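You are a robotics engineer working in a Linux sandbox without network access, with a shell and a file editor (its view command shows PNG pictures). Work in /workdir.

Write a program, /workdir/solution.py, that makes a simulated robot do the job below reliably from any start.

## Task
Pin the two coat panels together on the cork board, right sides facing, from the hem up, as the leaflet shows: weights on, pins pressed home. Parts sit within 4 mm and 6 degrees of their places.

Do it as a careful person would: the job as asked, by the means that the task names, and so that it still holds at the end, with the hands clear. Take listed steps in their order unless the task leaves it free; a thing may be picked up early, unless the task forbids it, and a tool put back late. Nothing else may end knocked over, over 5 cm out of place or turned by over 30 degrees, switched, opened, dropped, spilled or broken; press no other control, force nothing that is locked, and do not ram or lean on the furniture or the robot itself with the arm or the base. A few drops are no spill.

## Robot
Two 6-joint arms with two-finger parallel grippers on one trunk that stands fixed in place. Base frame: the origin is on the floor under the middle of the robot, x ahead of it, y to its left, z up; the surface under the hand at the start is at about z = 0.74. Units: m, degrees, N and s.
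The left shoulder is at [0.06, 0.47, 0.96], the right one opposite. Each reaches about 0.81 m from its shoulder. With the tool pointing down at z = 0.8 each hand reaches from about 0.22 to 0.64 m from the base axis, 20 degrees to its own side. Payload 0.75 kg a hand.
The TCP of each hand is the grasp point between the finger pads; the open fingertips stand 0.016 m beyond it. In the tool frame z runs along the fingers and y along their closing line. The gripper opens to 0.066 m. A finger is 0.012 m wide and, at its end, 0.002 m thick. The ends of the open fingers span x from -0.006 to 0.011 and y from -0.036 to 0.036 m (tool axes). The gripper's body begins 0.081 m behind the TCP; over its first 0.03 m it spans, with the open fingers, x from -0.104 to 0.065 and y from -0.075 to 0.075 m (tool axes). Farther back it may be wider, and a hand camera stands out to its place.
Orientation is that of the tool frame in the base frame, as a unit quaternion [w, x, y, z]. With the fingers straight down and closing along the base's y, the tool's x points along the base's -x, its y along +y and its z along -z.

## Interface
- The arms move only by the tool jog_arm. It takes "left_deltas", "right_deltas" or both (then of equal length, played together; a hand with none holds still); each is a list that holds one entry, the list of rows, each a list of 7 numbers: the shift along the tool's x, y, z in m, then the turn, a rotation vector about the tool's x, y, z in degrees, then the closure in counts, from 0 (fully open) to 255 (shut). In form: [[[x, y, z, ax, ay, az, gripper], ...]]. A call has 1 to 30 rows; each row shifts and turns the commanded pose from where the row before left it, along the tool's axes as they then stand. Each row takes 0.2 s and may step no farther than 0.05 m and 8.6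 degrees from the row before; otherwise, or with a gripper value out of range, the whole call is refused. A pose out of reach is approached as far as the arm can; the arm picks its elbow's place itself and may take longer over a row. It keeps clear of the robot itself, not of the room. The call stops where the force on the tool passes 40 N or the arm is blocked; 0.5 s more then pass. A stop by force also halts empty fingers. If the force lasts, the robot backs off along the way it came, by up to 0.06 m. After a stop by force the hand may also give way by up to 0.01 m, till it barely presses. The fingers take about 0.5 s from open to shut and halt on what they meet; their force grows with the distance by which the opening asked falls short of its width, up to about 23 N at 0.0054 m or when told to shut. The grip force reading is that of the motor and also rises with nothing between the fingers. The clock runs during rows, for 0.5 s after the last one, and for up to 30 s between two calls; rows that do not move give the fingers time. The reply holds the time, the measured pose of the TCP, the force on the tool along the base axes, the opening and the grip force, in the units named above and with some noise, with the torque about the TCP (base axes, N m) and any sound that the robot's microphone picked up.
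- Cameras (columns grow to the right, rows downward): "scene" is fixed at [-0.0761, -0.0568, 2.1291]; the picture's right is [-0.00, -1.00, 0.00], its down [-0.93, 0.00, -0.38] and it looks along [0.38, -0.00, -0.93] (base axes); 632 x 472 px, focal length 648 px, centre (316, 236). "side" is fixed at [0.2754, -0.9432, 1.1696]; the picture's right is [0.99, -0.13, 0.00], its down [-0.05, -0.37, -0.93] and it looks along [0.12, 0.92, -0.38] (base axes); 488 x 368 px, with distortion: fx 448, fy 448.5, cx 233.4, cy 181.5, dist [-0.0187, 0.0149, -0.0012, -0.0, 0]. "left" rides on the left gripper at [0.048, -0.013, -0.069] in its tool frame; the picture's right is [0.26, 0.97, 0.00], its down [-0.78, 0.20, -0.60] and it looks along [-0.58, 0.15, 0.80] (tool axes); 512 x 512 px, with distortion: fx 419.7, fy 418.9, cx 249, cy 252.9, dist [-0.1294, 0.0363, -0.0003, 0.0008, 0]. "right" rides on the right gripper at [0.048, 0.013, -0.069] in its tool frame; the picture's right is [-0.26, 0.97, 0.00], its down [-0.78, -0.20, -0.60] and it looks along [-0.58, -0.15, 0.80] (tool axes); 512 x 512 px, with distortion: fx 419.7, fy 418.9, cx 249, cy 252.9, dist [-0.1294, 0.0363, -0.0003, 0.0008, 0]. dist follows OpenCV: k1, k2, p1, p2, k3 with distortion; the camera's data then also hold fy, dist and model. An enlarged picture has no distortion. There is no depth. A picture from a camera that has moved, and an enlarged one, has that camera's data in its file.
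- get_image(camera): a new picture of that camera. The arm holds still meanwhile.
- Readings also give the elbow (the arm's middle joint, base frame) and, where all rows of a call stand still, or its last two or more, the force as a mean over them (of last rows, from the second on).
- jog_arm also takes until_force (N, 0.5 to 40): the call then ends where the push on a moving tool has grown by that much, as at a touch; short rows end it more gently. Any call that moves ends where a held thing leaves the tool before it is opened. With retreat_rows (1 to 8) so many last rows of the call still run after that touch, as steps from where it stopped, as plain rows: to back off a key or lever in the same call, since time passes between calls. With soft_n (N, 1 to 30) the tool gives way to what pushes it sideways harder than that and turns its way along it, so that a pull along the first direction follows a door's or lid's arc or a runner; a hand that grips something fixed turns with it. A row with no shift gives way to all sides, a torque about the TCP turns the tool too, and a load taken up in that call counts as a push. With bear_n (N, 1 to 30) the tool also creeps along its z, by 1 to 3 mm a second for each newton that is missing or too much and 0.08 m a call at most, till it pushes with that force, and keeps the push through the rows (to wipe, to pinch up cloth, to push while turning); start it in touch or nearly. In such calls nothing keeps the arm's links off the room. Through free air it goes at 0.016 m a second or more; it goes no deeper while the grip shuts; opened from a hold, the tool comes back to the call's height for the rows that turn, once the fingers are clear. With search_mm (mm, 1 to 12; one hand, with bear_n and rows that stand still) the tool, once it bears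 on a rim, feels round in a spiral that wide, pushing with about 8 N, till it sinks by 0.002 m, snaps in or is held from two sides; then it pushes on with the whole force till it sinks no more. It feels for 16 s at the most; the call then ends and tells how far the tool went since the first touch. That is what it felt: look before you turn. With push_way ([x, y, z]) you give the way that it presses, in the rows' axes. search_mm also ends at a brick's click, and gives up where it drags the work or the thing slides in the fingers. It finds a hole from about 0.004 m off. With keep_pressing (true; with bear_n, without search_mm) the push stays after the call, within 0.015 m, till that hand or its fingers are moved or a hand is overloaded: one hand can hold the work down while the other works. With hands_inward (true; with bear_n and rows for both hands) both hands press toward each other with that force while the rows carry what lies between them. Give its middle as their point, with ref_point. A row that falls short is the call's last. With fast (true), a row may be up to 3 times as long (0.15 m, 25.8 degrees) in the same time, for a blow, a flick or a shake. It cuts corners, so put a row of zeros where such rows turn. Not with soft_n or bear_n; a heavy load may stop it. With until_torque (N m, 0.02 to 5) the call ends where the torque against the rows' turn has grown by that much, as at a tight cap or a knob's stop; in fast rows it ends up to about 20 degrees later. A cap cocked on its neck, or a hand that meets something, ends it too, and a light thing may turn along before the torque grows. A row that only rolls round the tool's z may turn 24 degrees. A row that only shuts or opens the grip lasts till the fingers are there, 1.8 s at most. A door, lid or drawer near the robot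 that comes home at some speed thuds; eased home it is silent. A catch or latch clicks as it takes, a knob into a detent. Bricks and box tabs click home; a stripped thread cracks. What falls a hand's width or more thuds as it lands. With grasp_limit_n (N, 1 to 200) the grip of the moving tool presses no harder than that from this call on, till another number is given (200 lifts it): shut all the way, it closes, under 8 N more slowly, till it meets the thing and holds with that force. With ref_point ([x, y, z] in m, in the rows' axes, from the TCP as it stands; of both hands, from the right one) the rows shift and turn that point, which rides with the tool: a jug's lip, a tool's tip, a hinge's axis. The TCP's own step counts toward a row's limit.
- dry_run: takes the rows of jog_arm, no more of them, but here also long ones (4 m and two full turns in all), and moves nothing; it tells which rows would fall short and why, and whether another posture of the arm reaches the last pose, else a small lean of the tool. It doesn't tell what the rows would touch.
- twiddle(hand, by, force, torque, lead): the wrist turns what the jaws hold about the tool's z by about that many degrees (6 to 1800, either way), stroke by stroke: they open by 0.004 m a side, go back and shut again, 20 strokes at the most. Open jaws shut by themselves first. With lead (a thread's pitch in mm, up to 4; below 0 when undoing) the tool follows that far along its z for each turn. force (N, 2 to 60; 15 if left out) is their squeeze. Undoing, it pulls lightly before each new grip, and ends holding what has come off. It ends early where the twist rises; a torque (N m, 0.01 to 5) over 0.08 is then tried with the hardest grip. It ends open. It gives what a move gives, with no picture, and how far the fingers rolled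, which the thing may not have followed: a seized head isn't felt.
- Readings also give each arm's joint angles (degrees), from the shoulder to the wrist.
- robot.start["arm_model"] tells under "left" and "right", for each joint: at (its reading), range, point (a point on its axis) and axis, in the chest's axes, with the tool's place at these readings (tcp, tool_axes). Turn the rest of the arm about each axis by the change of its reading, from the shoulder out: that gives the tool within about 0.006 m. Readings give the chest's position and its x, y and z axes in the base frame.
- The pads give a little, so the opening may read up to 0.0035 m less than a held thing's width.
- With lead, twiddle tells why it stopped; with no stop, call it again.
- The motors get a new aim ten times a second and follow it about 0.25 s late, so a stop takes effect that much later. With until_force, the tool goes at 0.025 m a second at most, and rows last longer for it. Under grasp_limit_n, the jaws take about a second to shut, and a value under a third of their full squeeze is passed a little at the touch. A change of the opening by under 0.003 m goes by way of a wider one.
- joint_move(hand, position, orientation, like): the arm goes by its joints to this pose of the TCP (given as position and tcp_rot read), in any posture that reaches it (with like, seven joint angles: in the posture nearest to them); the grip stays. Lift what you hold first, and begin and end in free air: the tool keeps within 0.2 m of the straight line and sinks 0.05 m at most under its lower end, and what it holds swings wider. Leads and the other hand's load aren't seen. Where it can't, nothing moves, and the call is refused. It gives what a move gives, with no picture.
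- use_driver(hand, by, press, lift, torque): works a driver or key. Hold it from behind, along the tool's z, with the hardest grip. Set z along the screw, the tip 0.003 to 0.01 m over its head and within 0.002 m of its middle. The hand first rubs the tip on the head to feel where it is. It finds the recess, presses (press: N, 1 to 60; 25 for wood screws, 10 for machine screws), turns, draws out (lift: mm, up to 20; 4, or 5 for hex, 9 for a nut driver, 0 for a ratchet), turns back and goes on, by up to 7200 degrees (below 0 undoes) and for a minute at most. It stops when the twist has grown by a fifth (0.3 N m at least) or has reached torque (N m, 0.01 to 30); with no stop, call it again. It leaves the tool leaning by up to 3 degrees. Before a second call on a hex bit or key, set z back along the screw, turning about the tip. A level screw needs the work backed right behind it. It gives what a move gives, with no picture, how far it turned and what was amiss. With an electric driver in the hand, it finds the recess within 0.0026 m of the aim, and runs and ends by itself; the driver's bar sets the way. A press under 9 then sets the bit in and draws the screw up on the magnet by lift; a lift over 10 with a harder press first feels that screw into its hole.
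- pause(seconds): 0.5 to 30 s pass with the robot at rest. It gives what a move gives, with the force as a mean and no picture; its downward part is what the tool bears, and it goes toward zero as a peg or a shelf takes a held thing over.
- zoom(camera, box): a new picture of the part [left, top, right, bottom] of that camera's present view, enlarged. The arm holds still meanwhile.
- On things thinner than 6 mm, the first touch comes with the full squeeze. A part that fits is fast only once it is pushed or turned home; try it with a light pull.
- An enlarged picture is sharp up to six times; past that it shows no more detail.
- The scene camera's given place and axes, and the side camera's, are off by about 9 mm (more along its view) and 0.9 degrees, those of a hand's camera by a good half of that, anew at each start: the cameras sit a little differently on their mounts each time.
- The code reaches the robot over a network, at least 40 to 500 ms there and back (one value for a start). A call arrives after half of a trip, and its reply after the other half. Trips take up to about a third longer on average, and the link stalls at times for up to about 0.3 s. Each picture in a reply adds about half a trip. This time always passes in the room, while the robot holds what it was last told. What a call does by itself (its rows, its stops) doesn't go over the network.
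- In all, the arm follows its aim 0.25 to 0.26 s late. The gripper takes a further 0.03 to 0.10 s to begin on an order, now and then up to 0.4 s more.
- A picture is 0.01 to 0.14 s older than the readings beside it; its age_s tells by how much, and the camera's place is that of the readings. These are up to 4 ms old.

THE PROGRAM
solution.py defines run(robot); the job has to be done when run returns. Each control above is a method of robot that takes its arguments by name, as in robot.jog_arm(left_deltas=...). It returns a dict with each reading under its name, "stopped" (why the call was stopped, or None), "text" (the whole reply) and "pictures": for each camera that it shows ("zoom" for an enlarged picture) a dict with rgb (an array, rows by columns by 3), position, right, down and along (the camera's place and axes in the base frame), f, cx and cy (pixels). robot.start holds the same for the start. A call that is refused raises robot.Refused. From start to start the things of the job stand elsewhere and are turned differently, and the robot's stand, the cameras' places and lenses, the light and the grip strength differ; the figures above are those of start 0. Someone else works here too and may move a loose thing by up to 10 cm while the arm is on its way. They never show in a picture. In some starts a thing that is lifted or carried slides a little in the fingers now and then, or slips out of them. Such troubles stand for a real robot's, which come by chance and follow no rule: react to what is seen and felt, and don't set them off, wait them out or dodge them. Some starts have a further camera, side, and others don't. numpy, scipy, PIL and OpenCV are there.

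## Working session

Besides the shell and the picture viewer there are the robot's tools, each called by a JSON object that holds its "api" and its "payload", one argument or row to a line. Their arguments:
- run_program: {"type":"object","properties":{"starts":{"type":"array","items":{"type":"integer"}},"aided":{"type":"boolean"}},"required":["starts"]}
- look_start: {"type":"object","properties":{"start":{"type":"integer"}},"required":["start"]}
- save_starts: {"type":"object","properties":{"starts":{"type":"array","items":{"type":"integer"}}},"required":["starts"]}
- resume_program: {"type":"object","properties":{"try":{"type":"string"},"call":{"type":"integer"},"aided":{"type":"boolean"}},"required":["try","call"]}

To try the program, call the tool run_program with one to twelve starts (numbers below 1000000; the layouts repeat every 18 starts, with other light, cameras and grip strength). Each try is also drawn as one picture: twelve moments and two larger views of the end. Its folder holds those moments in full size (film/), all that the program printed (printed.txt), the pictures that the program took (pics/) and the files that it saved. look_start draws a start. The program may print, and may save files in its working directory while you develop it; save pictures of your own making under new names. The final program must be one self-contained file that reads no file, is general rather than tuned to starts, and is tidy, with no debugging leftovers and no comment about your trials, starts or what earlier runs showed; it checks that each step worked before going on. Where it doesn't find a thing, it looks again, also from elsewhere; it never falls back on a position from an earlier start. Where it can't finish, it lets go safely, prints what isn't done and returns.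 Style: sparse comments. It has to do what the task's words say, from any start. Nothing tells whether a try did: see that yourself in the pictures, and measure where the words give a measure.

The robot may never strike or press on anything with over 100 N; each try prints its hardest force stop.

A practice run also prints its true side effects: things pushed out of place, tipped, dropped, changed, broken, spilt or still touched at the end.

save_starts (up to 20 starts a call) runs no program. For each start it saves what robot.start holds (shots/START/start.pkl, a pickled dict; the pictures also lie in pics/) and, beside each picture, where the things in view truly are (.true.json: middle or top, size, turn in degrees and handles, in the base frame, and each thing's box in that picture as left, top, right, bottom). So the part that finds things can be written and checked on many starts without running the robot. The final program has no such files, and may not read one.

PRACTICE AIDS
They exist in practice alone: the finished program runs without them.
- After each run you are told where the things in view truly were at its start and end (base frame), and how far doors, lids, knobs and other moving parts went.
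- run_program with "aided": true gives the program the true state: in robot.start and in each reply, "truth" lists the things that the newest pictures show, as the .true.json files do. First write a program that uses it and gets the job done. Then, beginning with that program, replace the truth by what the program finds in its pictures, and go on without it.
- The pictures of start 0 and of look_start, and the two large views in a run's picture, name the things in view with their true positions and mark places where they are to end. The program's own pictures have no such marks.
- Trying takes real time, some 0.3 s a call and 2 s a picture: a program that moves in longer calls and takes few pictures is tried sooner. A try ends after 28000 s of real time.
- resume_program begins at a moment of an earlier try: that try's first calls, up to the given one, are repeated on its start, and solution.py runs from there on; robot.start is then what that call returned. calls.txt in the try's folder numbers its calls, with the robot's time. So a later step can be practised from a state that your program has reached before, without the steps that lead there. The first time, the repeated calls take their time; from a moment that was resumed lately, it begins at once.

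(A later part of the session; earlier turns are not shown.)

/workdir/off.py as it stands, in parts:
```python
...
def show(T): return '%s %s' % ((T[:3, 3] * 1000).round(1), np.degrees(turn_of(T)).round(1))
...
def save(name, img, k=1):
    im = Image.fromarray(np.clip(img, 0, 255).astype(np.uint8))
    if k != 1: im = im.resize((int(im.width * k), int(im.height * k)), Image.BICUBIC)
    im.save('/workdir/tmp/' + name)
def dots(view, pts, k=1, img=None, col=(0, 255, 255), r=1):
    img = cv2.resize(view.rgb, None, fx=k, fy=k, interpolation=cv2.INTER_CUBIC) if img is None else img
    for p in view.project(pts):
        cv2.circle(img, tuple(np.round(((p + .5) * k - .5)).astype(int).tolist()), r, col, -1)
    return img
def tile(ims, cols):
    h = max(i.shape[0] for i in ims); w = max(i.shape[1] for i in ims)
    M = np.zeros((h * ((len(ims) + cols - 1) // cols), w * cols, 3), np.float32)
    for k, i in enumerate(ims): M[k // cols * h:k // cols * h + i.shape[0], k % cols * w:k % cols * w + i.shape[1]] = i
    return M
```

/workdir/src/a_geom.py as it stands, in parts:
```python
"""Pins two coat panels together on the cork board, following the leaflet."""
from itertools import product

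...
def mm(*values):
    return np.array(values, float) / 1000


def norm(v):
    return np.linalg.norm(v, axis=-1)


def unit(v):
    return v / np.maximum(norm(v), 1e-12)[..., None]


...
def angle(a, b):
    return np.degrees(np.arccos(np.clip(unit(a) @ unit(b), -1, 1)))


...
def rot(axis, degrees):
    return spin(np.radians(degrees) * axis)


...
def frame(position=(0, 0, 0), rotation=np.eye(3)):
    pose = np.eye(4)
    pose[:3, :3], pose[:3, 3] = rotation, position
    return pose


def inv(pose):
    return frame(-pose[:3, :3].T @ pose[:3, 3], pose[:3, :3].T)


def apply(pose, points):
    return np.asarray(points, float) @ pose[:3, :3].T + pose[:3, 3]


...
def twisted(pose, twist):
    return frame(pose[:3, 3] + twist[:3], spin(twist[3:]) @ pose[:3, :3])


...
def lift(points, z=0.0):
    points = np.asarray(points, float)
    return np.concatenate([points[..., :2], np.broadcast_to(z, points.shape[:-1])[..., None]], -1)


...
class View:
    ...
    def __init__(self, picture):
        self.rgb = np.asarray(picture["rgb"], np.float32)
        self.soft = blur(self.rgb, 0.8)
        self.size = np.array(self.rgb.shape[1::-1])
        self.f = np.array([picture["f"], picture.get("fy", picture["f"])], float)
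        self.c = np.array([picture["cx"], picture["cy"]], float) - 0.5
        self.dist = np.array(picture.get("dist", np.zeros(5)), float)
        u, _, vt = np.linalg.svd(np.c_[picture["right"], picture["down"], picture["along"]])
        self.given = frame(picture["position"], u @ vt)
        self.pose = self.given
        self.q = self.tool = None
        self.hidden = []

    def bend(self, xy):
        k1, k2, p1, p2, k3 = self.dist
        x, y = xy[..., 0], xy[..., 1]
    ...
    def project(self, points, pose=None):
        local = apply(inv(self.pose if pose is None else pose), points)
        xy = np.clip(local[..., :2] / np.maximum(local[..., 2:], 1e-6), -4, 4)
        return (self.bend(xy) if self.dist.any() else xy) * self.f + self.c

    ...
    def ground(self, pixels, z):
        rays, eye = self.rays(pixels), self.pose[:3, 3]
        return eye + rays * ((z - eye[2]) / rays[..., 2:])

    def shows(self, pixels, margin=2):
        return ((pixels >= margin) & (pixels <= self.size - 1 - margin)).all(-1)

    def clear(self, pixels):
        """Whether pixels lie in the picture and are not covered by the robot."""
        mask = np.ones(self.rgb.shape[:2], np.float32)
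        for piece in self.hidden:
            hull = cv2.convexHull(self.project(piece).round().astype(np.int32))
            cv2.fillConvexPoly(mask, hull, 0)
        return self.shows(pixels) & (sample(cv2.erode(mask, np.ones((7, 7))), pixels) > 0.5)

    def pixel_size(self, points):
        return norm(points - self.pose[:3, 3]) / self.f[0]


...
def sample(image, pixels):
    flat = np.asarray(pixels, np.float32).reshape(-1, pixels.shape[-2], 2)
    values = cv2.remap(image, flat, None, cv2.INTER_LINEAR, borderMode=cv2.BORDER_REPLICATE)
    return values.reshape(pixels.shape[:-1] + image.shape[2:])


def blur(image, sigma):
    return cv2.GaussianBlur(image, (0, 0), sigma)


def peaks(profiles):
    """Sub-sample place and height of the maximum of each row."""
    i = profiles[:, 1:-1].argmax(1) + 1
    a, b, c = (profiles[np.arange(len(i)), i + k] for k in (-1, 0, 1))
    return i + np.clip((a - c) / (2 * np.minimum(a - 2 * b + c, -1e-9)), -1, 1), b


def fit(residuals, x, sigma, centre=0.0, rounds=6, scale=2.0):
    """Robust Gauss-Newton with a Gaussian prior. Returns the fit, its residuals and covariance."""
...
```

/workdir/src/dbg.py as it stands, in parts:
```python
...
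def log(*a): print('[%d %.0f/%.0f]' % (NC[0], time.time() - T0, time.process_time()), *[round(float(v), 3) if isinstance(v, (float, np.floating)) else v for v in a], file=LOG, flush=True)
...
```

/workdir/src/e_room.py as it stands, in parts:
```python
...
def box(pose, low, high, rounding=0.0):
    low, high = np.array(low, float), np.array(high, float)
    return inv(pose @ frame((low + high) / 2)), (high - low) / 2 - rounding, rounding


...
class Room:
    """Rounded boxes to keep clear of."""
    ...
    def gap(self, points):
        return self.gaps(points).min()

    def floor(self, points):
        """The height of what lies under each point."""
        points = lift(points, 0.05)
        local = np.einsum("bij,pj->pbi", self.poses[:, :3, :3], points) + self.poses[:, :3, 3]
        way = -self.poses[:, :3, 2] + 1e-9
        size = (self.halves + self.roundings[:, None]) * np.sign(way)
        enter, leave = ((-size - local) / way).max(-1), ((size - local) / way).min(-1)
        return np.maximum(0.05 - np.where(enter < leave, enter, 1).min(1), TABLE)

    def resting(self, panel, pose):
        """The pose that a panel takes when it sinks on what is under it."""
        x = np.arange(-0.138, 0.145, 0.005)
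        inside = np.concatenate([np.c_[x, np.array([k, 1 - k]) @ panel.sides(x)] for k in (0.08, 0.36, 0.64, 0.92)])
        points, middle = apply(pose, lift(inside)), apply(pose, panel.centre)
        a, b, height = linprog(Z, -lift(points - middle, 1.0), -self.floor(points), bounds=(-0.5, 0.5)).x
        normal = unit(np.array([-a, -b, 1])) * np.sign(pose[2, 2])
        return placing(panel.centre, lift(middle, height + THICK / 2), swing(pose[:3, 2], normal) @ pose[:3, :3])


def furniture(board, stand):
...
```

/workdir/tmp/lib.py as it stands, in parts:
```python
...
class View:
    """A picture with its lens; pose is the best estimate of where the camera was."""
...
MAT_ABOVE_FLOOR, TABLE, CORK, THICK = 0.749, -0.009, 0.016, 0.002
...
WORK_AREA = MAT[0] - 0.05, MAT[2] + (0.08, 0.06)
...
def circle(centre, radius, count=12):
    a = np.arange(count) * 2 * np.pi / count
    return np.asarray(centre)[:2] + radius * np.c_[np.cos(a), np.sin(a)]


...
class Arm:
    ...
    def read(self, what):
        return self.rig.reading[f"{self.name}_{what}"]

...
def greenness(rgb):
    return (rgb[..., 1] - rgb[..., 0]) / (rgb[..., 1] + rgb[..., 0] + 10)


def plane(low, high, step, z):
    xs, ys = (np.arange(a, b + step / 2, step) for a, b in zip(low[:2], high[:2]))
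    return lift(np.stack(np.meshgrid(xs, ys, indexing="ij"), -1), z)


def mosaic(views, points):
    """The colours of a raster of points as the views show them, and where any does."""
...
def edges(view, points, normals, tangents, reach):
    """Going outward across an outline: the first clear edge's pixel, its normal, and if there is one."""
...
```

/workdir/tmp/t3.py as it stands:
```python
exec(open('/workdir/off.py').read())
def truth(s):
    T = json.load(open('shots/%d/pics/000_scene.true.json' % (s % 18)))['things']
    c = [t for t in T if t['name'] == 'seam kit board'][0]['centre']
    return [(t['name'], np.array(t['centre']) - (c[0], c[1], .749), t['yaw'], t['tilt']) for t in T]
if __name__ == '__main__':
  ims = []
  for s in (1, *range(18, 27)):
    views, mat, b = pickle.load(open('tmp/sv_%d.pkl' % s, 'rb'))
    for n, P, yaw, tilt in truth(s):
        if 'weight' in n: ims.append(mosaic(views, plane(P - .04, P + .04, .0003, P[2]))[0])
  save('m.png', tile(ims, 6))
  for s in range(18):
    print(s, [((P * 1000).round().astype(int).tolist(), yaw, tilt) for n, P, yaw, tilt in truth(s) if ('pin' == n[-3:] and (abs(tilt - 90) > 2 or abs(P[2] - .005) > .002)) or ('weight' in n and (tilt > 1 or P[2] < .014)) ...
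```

View /workdir/tmp/m.png

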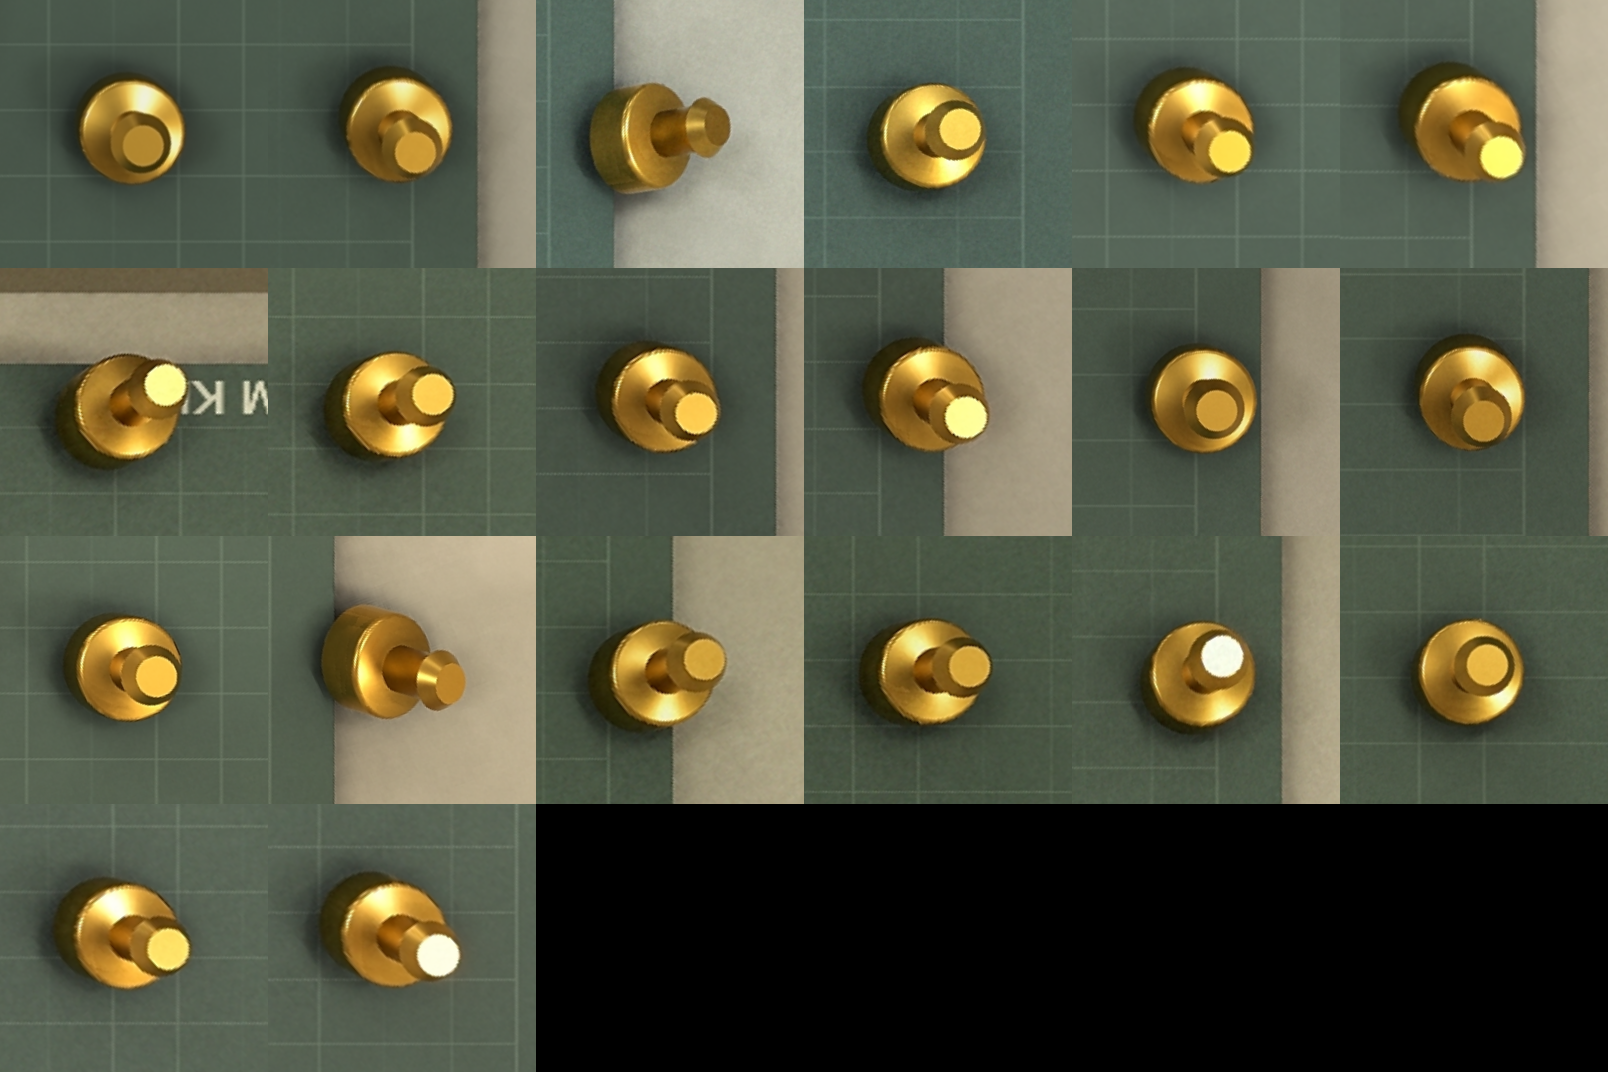

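```bash
cd /workdir && rm src/d_wlathe.py && python3 - <<'EOF'
import re
p='src/e_room.py'; s=open(p).read()
old=s[s.index('    def floor(self, points):'):s.index('    def resting(')]
new='''    def cast(self, points, ways):
        """How far rays go before they meet a box."""
        local = np.einsum("bij,pj->pbi", self.poses[:, :3, :3], points) + self.poses[:, :3, 3]
        way = np.einsum("bij,pj->pbi", self.poses[:, :3, :3], np.atleast_2d(ways)) + 1e-9
        size = (self.halves + self.roundings[:, None]) * np.sign(way)
        enter, leave = np.maximum((-size - local) / way, 0).max(-1), ((size - local) / way).min(-1)
        return np.where(enter < leave, enter, np.inf).min(1)

    def floor(self, points):
        """The height of what lies under each point."""
        return np.maximum(0.05 - self.cast(lift(points, 0.05), -Z), TABLE)

'''
open(p,'w').write(s.replace(old,new))
p='src/a_geom.py'; s=open(p).read()
s=s.replace('''        self.hidden = []

    def bend''','''        self.hidden = []
        self.grains = {}

    def bend''')
s=s.replace('''    def clear(self, pixels):
        """Whether pixels lie in the picture and are not covered by the robot."""
        mask = np.ones(self.rgb.shape[:2], np.float32)
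        for piece in self.hidden:
            hull = cv2.convexHull(self.project(piece).round().astype(np.int32))
            cv2.fillConvexPoly(mask, hull, 0)
        return self.shows(pixels) & (sample(cv2.erode(mask, np.ones((7, 7))), pixels) > 0.5)
''','''    @cached_property
    def mask(self):
        mask = np.ones(self.rgb.shape[:2], np.float32)
        for piece in self.hidden:
            cv2.fillConvexPoly(mask, cv2.convexHull(self.project(piece).round().astype(np.int32)), 0)
        return cv2.erode(mask, np.ones((7, 7)))

    def clear(self, pixels):
        """Whether pixels lie in the picture and are not covered by the robot."""
        return self.shows(pixels) & (sample(self.mask, pixels) > 0.5)

    def grain(self, sigma):
        level = max(round(3 * np.log2(sigma)), -1)
        if level not in self.grains:
            self.grains[level] = grain(self.rgb, 2 ** (level / 3))
        return self.grains[level]
''')
s=s.replace('from itertools import product','from functools import cached_property\nfrom itertools import product')
s=s.replace('''def peaks(profiles):''','''def grain(rgb, sigma):
    """The direction of edges as a double-angle vector, whose length nears 1 where they are clear."""
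    level = np.log(blur(rgb, sigma) + 30)
    a, b = (cv2.Sobel(level, -1, *order) * sigma / 8 for order in ((1, 0), (0, 1)))
    power = (a * a + b * b).sum(2, keepdims=True)
    return np.dstack([(a * a - b * b).sum(2), 2 * (a * b).sum(2)]) / (power + 0.04 * np.sqrt(power) + 2e-4)


def doubled(directions):
    a, b = np.moveaxis(unit(directions), -1, 0)
    return np.stack([a * a - b * b, 2 * a * b], -1).astype(np.float32)


def peaks(profiles):''')
open(p,'w').write(s)
EOF
cat > src/e_turned.py <<'EOF'


# ---------------------------------------------------------------- pins and weights

DRAWS = np.r_[np.zeros((1, 6)), np.random.default_rng(0).normal(size=(400, 6)) * np.linspace(0.2, 1.2, 400)[:, None]]


class Turned:
    """A thing that is round about its z axis. The profile runs from foot to top, as (radius, z)."""

    profile, creases, sizes = None, (), None

    def __init__(self, colour, pose=None):
        self.colour, self.pose = colour, pose
        self.name = f"{colour} {type(self).__name__.lower()}"
        self.body = self.profile[self.profile[:, 0] > 0.002]
        self.radius = self.body[:, 0].max()
        self.surface = np.concatenate([lift(circle((0, 0), r), z) for r, z in self.body])

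    def contour(self, eye):
        """The edges that are seen from a point: places, outward normals and tangents."""
        steps = np.diff(self.profile, axis=0)
        faces, parts = unit(steps)[:, ::-1] * (1, -1), []
        for k, (r, z) in enumerate(self.profile[1:-1], 1):
            out = lift(circle((0, 0), 1, int(r / 0.00013)))
            points = r * out + z * Z
            a, b = (n[0] * out + n[1] * Z for n in faces[k - 1:k + 1])
            below, above = (((eye - points) * n).sum(1, keepdims=True) for n in (a, b))
            rim = np.stack([points, unit(a * abs(above) + b * abs(below)), np.cross(Z, out)], 1)
            parts.append(rim[((below * above < 0) | (k in self.creases) & (below > 0))[:, 0]])
        for start, step, face in zip(self.profile, steps, faces):
            r, z = (start + np.outer(np.arange(0.0004, norm(step), 0.0008), unit(step))).T[..., None]
            cosine = (r - face[1] / max(face[0], 1e-6) * (eye[2] - z)) / max(norm(eye[:2]), 1e-6)
            for side in (-1, 1):
                bearing = np.arctan2(eye[1], eye[0]) + side * np.arccos(np.clip(cosine, -1, 1))
                out = np.cos(bearing) * X + np.sin(bearing) * Y
                flank = np.stack([r * out + z * Z, face[0] * out + face[1] * Z, unit(step[0] * out + step[1] * Z)], 1)
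                parts.append(flank[abs(cosine[:, 0]) < 1])
        points, normals, tangents = np.concatenate(parts).transpose(1, 0, 2)
        rays = (points + 0.0002 * normals)[:, None] + unit(eye - points)[:, None] * np.arange(0, 0.035, 0.001)[:, None]
        seen = (norm(rays[..., :2]) > np.interp(rays[..., 2], *self.profile.T[::-1])).all(1)
        return points[seen], normals[seen], tangents[seen]

    def snap(self, views, room, pose, sigma, widths):
        """Searches round a pose, with doubts sigma along its own axes, for where the contour lies on edges.

        Returns the evidence (as a length of contour), the pose and the mean fit.
        """
        prior, x, sigma = pose, np.zeros(6), np.maximum(sigma, 1e-6)
        spread, evidence, count = sigma, 0, 0
        for width in widths:
            draws, total, count = DRAWS * spread, np.zeros(len(DRAWS)), 0
            for view in views:
                eye = view.pose[:3, 3]
                points, _, tangents = self.contour(apply(inv(pose), eye))
                world = apply(pose, points)
                pixels = view.project(world)
                keep = view.clear(pixels) & (room.cast(world + 0.001 * Z, unit(eye - world)) > 0.05)
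                if keep.any():
                    points, pixels = points[keep], pixels[keep]
                    along = view.project(apply(pose, points + 1e-4 * tangents[keep])) - pixels
                    slopes = [view.project(apply(pose @ twisted(np.eye(4), 1e-5 * e), points)) - pixels for e in np.eye(6)]
                    field = view.grain(width / view.pixel_size(pose[:3, 3]))
                    total -= np.tensordot(sample(field, pixels + np.tensordot(draws * 1e5, slopes, 1)), doubled(along))
                    count += len(points)
            total -= 0.008 * count * (((x + draws) / sigma) ** 2).sum(1)
            x, evidence = x + draws[total.argmax()], total.max()
            pose = prior @ twisted(np.eye(4), x)
            spread = np.minimum(sigma, width * np.repeat([1, 0.6 / self.radius], 3))
        return (evidence - 0.3 * count) * 0.0008, pose, evidence / max(count, 20)

    def spots(self, rgb, points):
        """Likely places of such things on a raster."""
        step = norm(points[0, 1] - points[0, 0])
        n = int(self.sizes[1] / step) + 1
        offsets = np.dstack(np.meshgrid(*[np.arange(-n, n + 1) * step] * 2))
        ring = (norm(offsets) > self.sizes[0]) & (norm(offsets) < self.sizes[1])
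        kernel, field = doubled(offsets) * ring[..., None] / ring.sum(), grain(rgb, 1.2)
        score = sum(cv2.filter2D(field[..., k], -1, kernel[..., k]) for k in (0, 1))
        score *= blur(self.likeness(rgb).astype(np.float32), 0.6 * self.sizes[0] / step)
        tops = (score == ndimage.maximum_filter(score, int(2 * self.radius / step))) & (score > 0.1)
        return points[tops][np.argsort(-score[tops])][:25]

    def settle(self, views, room, spot):
        """The best (evidence, pose, fit) of all the ways that the thing may rest near a spot."""
        view = max(views, key=lambda v: np.minimum(v.project(spot), v.size - v.project(spot)).min())
        found = []
        for level in np.unique(room.floor(np.r_[[spot[:2]], circle(spot, 2 * self.radius)]).round(3)):
            for rotation, height, sigma in self.stances():
                guess = frame(view.ground(view.project(spot), level + height), rotation)
                found.append((*self.snap([view], room, guess, sigma, mm(1.2, 0.8))[:2], sigma, level))
        results = []
        for _, pose, sigma, level in sorted(found, key=lambda f: -f[0])[:12]:
            evidence, pose, share = self.snap([view], room, pose, sigma * np.repeat([0.4, 1], 3), mm(0.8, 0.5, 0.35))
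            sunk = max(-room.gap(apply(pose, self.surface)) - 0.0015, 0)
            afloat = room.floor(circle(pose[:3, 3], self.footing)).max() < level - 0.003
            results.append((evidence - 4 * sunk - 0.01 * afloat, pose, share))
        return max(results, key=lambda result: result[0])

    def boxes(self):
        r, (low, high) = self.radius, self.body[[0, -1], 1]
        return [box(self.pose @ frame(rotation=rot(Z, yaw)), (-0.94 * r, -0.39 * r, low), (0.94 * r, 0.39 * r, high))
                for yaw in (0, 45, 90, 135)]


class Pin(Turned):
    profile = mm((0, -19), (0.6, -17), (0.6, -9.001), (6, -9), (6, -6.7), (4.75, -5.6), (4.75, 5.5),
                 (6, 6.7), (6, 8.3), (5.3, 9), (0, 9.001))
    sizes, footing = mm(5, 10), 0.002
    point, seat = mm(0, 0, -19), mm(0, 0, -9)
    lying, standing = np.array([0.002, 0, 0.002, 0, 0.15, 0]), np.array([0.002, 0.002, 0, 0.07, 0.07, 0])

    def stances(self):
        for yaw in range(0, 360, 20):
            yield rot(Z, yaw) @ rot(X, 90), 0.0055, self.lying
        for turn in (0, 180):
            yield rot(X, turn), 0.009, self.standing

    def likeness(self, rgb):
        if self.colour == "red":
            return greenness(rgb) < -0.22
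        return (greenness(rgb) < 0.02) & (rgb[..., 2] > 0.72 * rgb[..., 0])


class Weight(Turned):
    profile = mm((0, -14.001), (16, -14), (15.3, -1), (14.3, 0), (6.5, 1), (6.5, 12), (9, 15), (6, 19), (0, 19.001))
    creases, sizes, footing = (6, 7), mm(13, 18), 0.018

    def stances(self):
        yield np.eye(3), 0.014, np.array([0.002, 0.002, 0, 0, 0, 0])
        for (tilt, height), yaw in product(((25, 0.011), (104, 0.012)), range(0, 360, 30)):
            yield rot(Z, yaw) @ rot(X, tilt), height, np.array([0.002, 0.002, 0.002, 0.1, 0.1, 0])

    def likeness(self, rgb):
        return (rgb[..., 2] < 0.55 * rgb[..., 1]) & (greenness(rgb) > -0.25)
EOF
cat > tmp/t4.py <<'EOF'
__name__ = 'x'
exec(open('/workdir/tmp/t3.py').read())
import time
ims = []
for s in [int(a) for a in sys.argv[1:]]:
    views, mat, b = pickle.load(open('tmp/sv_%d.pkl' % s, 'rb'))
    for v in views: v.grains = {}
    room = Room(furniture(b, frame((-.4, -.4, .2))))
    pts = plane(*WORK_AREA, .001, .008); rgb = mosaic(views, pts)[0]; T = truth(s); t0 = time.time()
    for kind in (Weight('brass'), Pin('red'), Pin('white')):
        out = []
        for spot in kind.spots(rgb, pts):
            e, pose, share = kind.settle(views, room, spot)
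            c = apply(pose, mm(0, 0, -5 if isinstance(kind, Pin) else 2.5))
            n, P, yaw, tilt = min(T, key=lambda t: norm(t[1] - c))
            if norm(P - c) < .015 and ('pin' == n[-3:] or 'weight' in n): out.append('%.0f/%.2f err %.1f tilt %.0f' % (e * 1000, share, norm(P - c) * 1000, angle(pose[:3, 2], Z) - tilt))
            else: out.append('(x %.0f/%.2f %s)' % (e * 1000, share, (spot[:2] * 1000).round().astype(int).tolist()))
        print(s, kind.name, '%.0fs' % (time.time() - t0), '; '.join(out))
EOF
sed -i "s/^__name__ = 'x'$//; s#^exec(open('/workdir/tmp/t3.py').read())#exec(open('/workdir/tmp/t3.py').read().split('if __name__')[0])#" tmp/t4.py; python3 tmp/t4.py 18 22
```

```text
18 brass weight 2s 95/0.74 err 0.6 tilt 0; 59/0.56 err 4.0 tilt 2
18 red pin 7s 28/0.63 err 10.0 tilt 178; 34/0.65 err 0.7 tilt -0; (x 5/0.38 [-8, -83]); (x -110/0.00 [245, 435]); (x 7/0.39 [112, -82]); 30/0.60 err 1.2 tilt -0; (x 8/0.42 [-128, -82]); (x -126/0.00 [249, 456]); (x -164/0.00 [259, 432]); (x -126/0.00 [249, 476])
18 white pin 18s (x 2/0.32 [-98, -83]); (x 12/0.48 [-38, -82]); (x 4/0.36 [82, -82]); (x 11/0.46 [22, -82]); (x 0/0.30 [-126, 162]); (x 2/0.32 [-126, -162]); (x 3/0.33 [139, 213]); (x -0/0.30 [112, 240]); (x 12/0.48 [-67, -83]); (x -3/0.26 [-207, -117]); 34/0.83 err 0.6 tilt -0; (x -166/0.00 [249, 232]); 42/0.72 err 1.3 tilt 0; (x 1/0.31 [-125, 270]); 44/0.73 err 1.1 tilt -0; (x -8/0.17 [-208, -479]); (x 11/0.47 [52, -82]); (x -3/0.26 [-126, -199]); 44/0.73 err 0.8 tilt -0; 45/0.76 err 1.2 tilt 0; (x 1/0.31 [139, -217]); (x -8/0.20 [-208, 265]); (x -1/0.28 [-207, -92]); 47/0.77 err 0.9 tilt -0; (x 0/0.30 [-208, 60])
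22 brass weight 3s 87/0.71 err 0.6 tilt 0; 92/0.73 err 0.7 tilt 0
22 red pin 9s (x -19/0.16 [237, 439]); 33/0.61 err 0.7 tilt -0; 35/0.63 err 1.2 tilt -0; (x -5/0.22 [-5, -86]); (x -49/0.00 [115, -85]); (x -42/0.13 [250, 434]); 17/0.48 err 1.3 tilt -0; (x -24/0.20 [241, 470]); (x 1/0.31 [-125, -84]); (x -28/0.18 [242, 456]); 17/0.48 err 1.0 tilt -0; (x -71/0.00 [257, 465])
22 white pin 22s (x -4/0.24 [-35, -85]); 46/0.73 err 0.7 tilt -0; (x 5/0.39 [-95, -86]); 48/0.76 err 0.6 tilt -0; (x 2/0.32 [-124, 160]); 46/0.72 err 1.1 tilt -0; 45/0.70 err 0.9 tilt 0; (x 1/0.32 [85, -85]); 45/0.73 err 0.8 tilt -0; (x 2/0.33 [-124, -165]); (x -3/0.26 [143, 211]); (x -3/0.26 [25, -85]); 45/0.73 err 0.8 tilt 0; (x 6/0.39 [-64, -85]); (x -2/0.28 [115, 238]); 15/0.57 err 0.6 tilt -0; (x -0/0.30 [-123, 269]); (x -4/0.27 [143, -220]); (x -3/0.26 [-123, -202]); (x -4/0.26 [55, -84]); (x -1/0.29 [-169, 383]); (x -2/0.28 [142, -211]); (x -8/0.18 [-197, 480]); (x -7/0.22 [115, -190]); (x -5/0.21 [86, 181])
```

```bash
cd /workdir && cat > tmp/t2.py <<'EOF'
exec(open('/workdir/off.py').read())
data = pickle.load(open('runs/018_start0/close.pkl', 'rb'))
groups = {}
for P, d in data:
    v = View.__new__(View); v.__dict__.update(d); v.grains = {}; groups.setdefault(tuple((P * 1000).round().astype(int).tolist()), []).append(v)
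G = list(groups.values()); poses = pickle.load(open('tmp/lathe.pkl', 'rb'))
room = Room(furniture(frame((0, 0, .016)), frame((-.4, -.4, .2))))
things = [Pin('r', p @ frame(mm(0, 0, 9))) for p in poses[:3]] + [Weight('a', p @ frame(mm(0, 0, 14))) for p in poses[3:]]
def fitall(ts, gs):
    out = []
    for t, g in zip(ts, gs):
        e, t.pose, share = t.snap(g, room, t.pose, [.001] * 3 + [.1, .1, 0], mm(.8, .5, .5, .3, .3, .2))
        print(t.name, round(share, 2), show(t.pose), t.pose[:3, 2])
        for v in g:
            e, pose, share = t.snap([v], room, t.pose, [.0003] * 3 + [.01, .01, 0], mm(.3, .2, .15, .1, .1)); out.append((t, v, pose))
    return out
def prof(p): return mm((0, -14.001), (p[0], -14), (p[1], p[2]), (p[3], p[4]), (p[5], p[6]), (p[5], p[7]), (p[8], p[9]), (p[10], 19), (0, 19.001))
p = np.array([16, 15.3, -1, 14.3, 0, 6.5, 1, 12, 9, 15, 6.])
for it in range(4):
    out = fitall(things[3:], G[3:]); w = (.4, .3, .2, .15)[it]
    def score(p):
        Weight.profile = prof(p)
        if (np.diff(Weight.profile[:, 1]) <= 0).any(): return -1
        return np.mean([t.snap([v], room, pose, [0] * 6, mm(w))[2] for t, v, pose in out])
    for k in range(len(p)):
        ds = np.linspace(-2, 2, 9) * w; p[k] += ds[np.argmax([score(p + d * np.eye(len(p))[k]) for d in ds])]
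    print(p, score(p))
out = fitall(things, G)
save('m.png', tile([dots(v, apply(pose, t.contour(apply(inv(pose), v.pose[:3, 3]))[0]), r=2) for t, v, pose in out], 4), .85)
EOF
python3 tmp/t2.py
```

```text
a weight 0.71 [ 56.3 388.4  13.7] [ 0.4  0.1 -0. ] [ 0.   -0.01  1.  ]
a weight 0.59 [-48.1 450.1  10.5] [-29.8   0.2  -0.1] [0.   0.5  0.87]
[15.4 15.5 -1.6 14.1 -0.4  6.9  1.  12.   9.  15.   5.8] 0.750149846701578
a weight 0.74 [ 56.3 388.2  13.8] [-0.1 -0.2 -0. ] [-0.  0.  1.]
a weight 0.7 [-48.1 449.9  10.8] [-29.9  -0.    0. ] [-0.    0.5   0.87]
[15.4  15.65 -1.75 13.5  -1.    6.9   1.   12.    9.   15.    5.95] 0.7632917664434683
a weight 0.76 [ 56.3 388.2  13.8] [-0.2 -0.3 -0. ] [-0.01  0.    1.  ]
a weight 0.7 [-48.  449.9  10.8] [-30.   -0.2   0.1] [-0.    0.5   0.87]
[15.4  15.65 -1.65 13.1  -1.4   6.9   1.   12.    9.   14.9   5.95] 0.7519836366403374
a weight 0.76 [ 56.3 388.2  13.9] [-0.1 -0.2 -0. ] [-0.  0.  1.]
a weight 0.71 [-48.  450.   10.9] [-30.   -0.3   0.1] [-0.01  0.5   0.87]
[15.4  15.65 -1.65 12.8  -1.62  6.98  1.   12.07  9.   14.9   5.95] 0.7218505691008609
r pin 0.67 [ 148.5 -343.1    5.6] [52.6 75.6  1.1] [ 0.83 -0.56 -0.04]
r pin 0.64 [-143.2 -362.1    5.1] [-92.5  -6.2   0.1] [-0.07  1.   -0.05]
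r pin 0.63 [-109.4 -312.1   24.3] [-0.1 -0.8  0. ] [-0.01  0.    1.  ]
a weight 0.76 [ 56.3 388.2  13.9] [-0.1 -0.2 -0. ] [-0.  0.  1.]
a weight 0.71 [-48.  450.   10.9] [-30.   -0.3   0.1] [-0.01  0.5   0.87]
```

View /workdir/tmp/m.png

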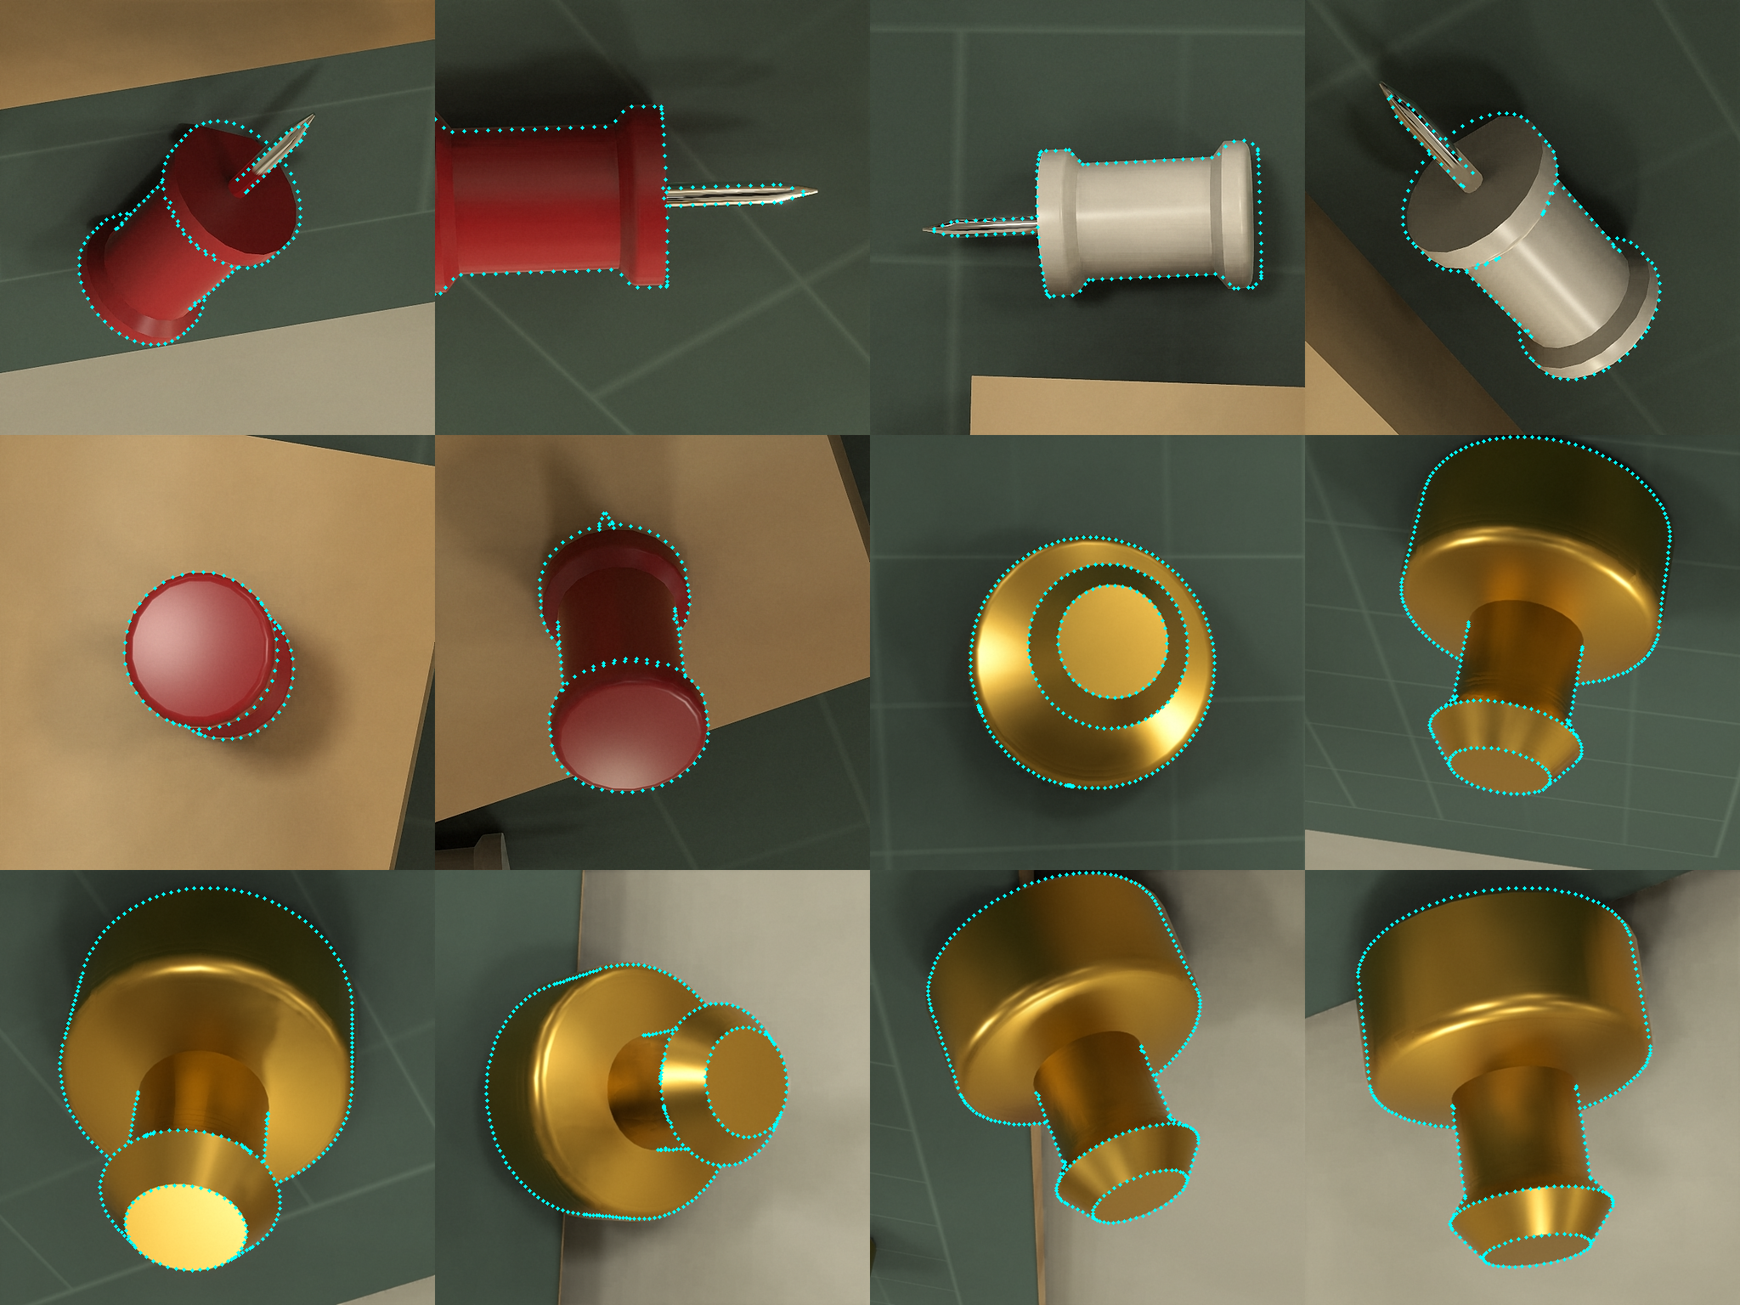

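```bash
cd /workdir && python3 - <<'EOF'
s=open('tmp/t2.py').read()
a=s.index('def prof'); b=s.index('out = fitall(things, G)')
s=s[:a]+'''def prof(p): return mm((0, p[0]), (0.6, p[1]), (0.6, -9.001), (p[2], -9), (p[2], p[3]), (p[4], p[5]), (p[4], p[6]), (p[7], p[8]), (p[7], p[9]), (p[10], p[11]), (0, 9.001))
p = np.array([-19, -17, 6, -6.7, 4.75, -5.6, 5.2, 6, 6.4, 7.9, 5.3, 8.6])
for it in range(5):
    out = fitall(things[:3], G[:3]); w = (.2, .15, .1, .1, .1)[it]
    def score(p):
        Pin.profile = prof(p)
        if (np.diff(Pin.profile[:, 1]) <= 0).any(): return -1
        return np.mean([t.snap([v], room, pose, [0] * 6, mm(w))[2] for t, v, pose in out])
    for k in range(len(p)):
        ds = np.linspace(-2, 2, 9) * w; p[k] += ds[np.argmax([score(p + d * np.eye(len(p))[k]) - .002 * (d / w) ** 2 for d in ds])]
    print(p, score(p))
'''+s[b:].replace('things, G','things[:3], G[:3]').replace('4), .85','3), 1')
open('tmp/t2b.py','w').write(s)
EOF
python3 tmp/t2b.py | tail -9
```

```text
r pin 0.75 [-109.7 -312.3   24.7] [ 0.4 -0.2  0. ] [-0.   -0.01  1.  ]
[-18.95 -17.12   5.9   -6.88   4.83  -5.35   4.95   5.95   6.53   7.9    5.1    8.32] 0.7315913523476771
r pin 0.74 [ 148.6 -343.2    5.7] [52.8 75.1  0.6] [ 0.82 -0.57 -0.03]
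r pin 0.79 [-143.2 -361.8    5.5] [-90.7  -6.2   0.3] [-0.07  1.   -0.02]
r pin 0.75 [-109.7 -312.3   24.7] [ 0.2 -0.5  0. ] [-0.01 -0.    1.  ]
[-18.95 -17.12   5.9   -6.88   4.83  -5.35   4.95   5.9    6.53   7.9    5.1    8.27] 0.7372922280336178
r pin 0.73 [ 148.4 -343.3    5.8] [53.  75.4  0.6] [ 0.82 -0.57 -0.04]
r pin 0.79 [-143.2 -361.8    5.4] [-90.7  -6.2   0.3] [-0.07  1.   -0.02]
r pin 0.77 [-109.7 -312.2   24.8] [ 0.5 -0.   0. ] [-0.   -0.01  1.  ]
```

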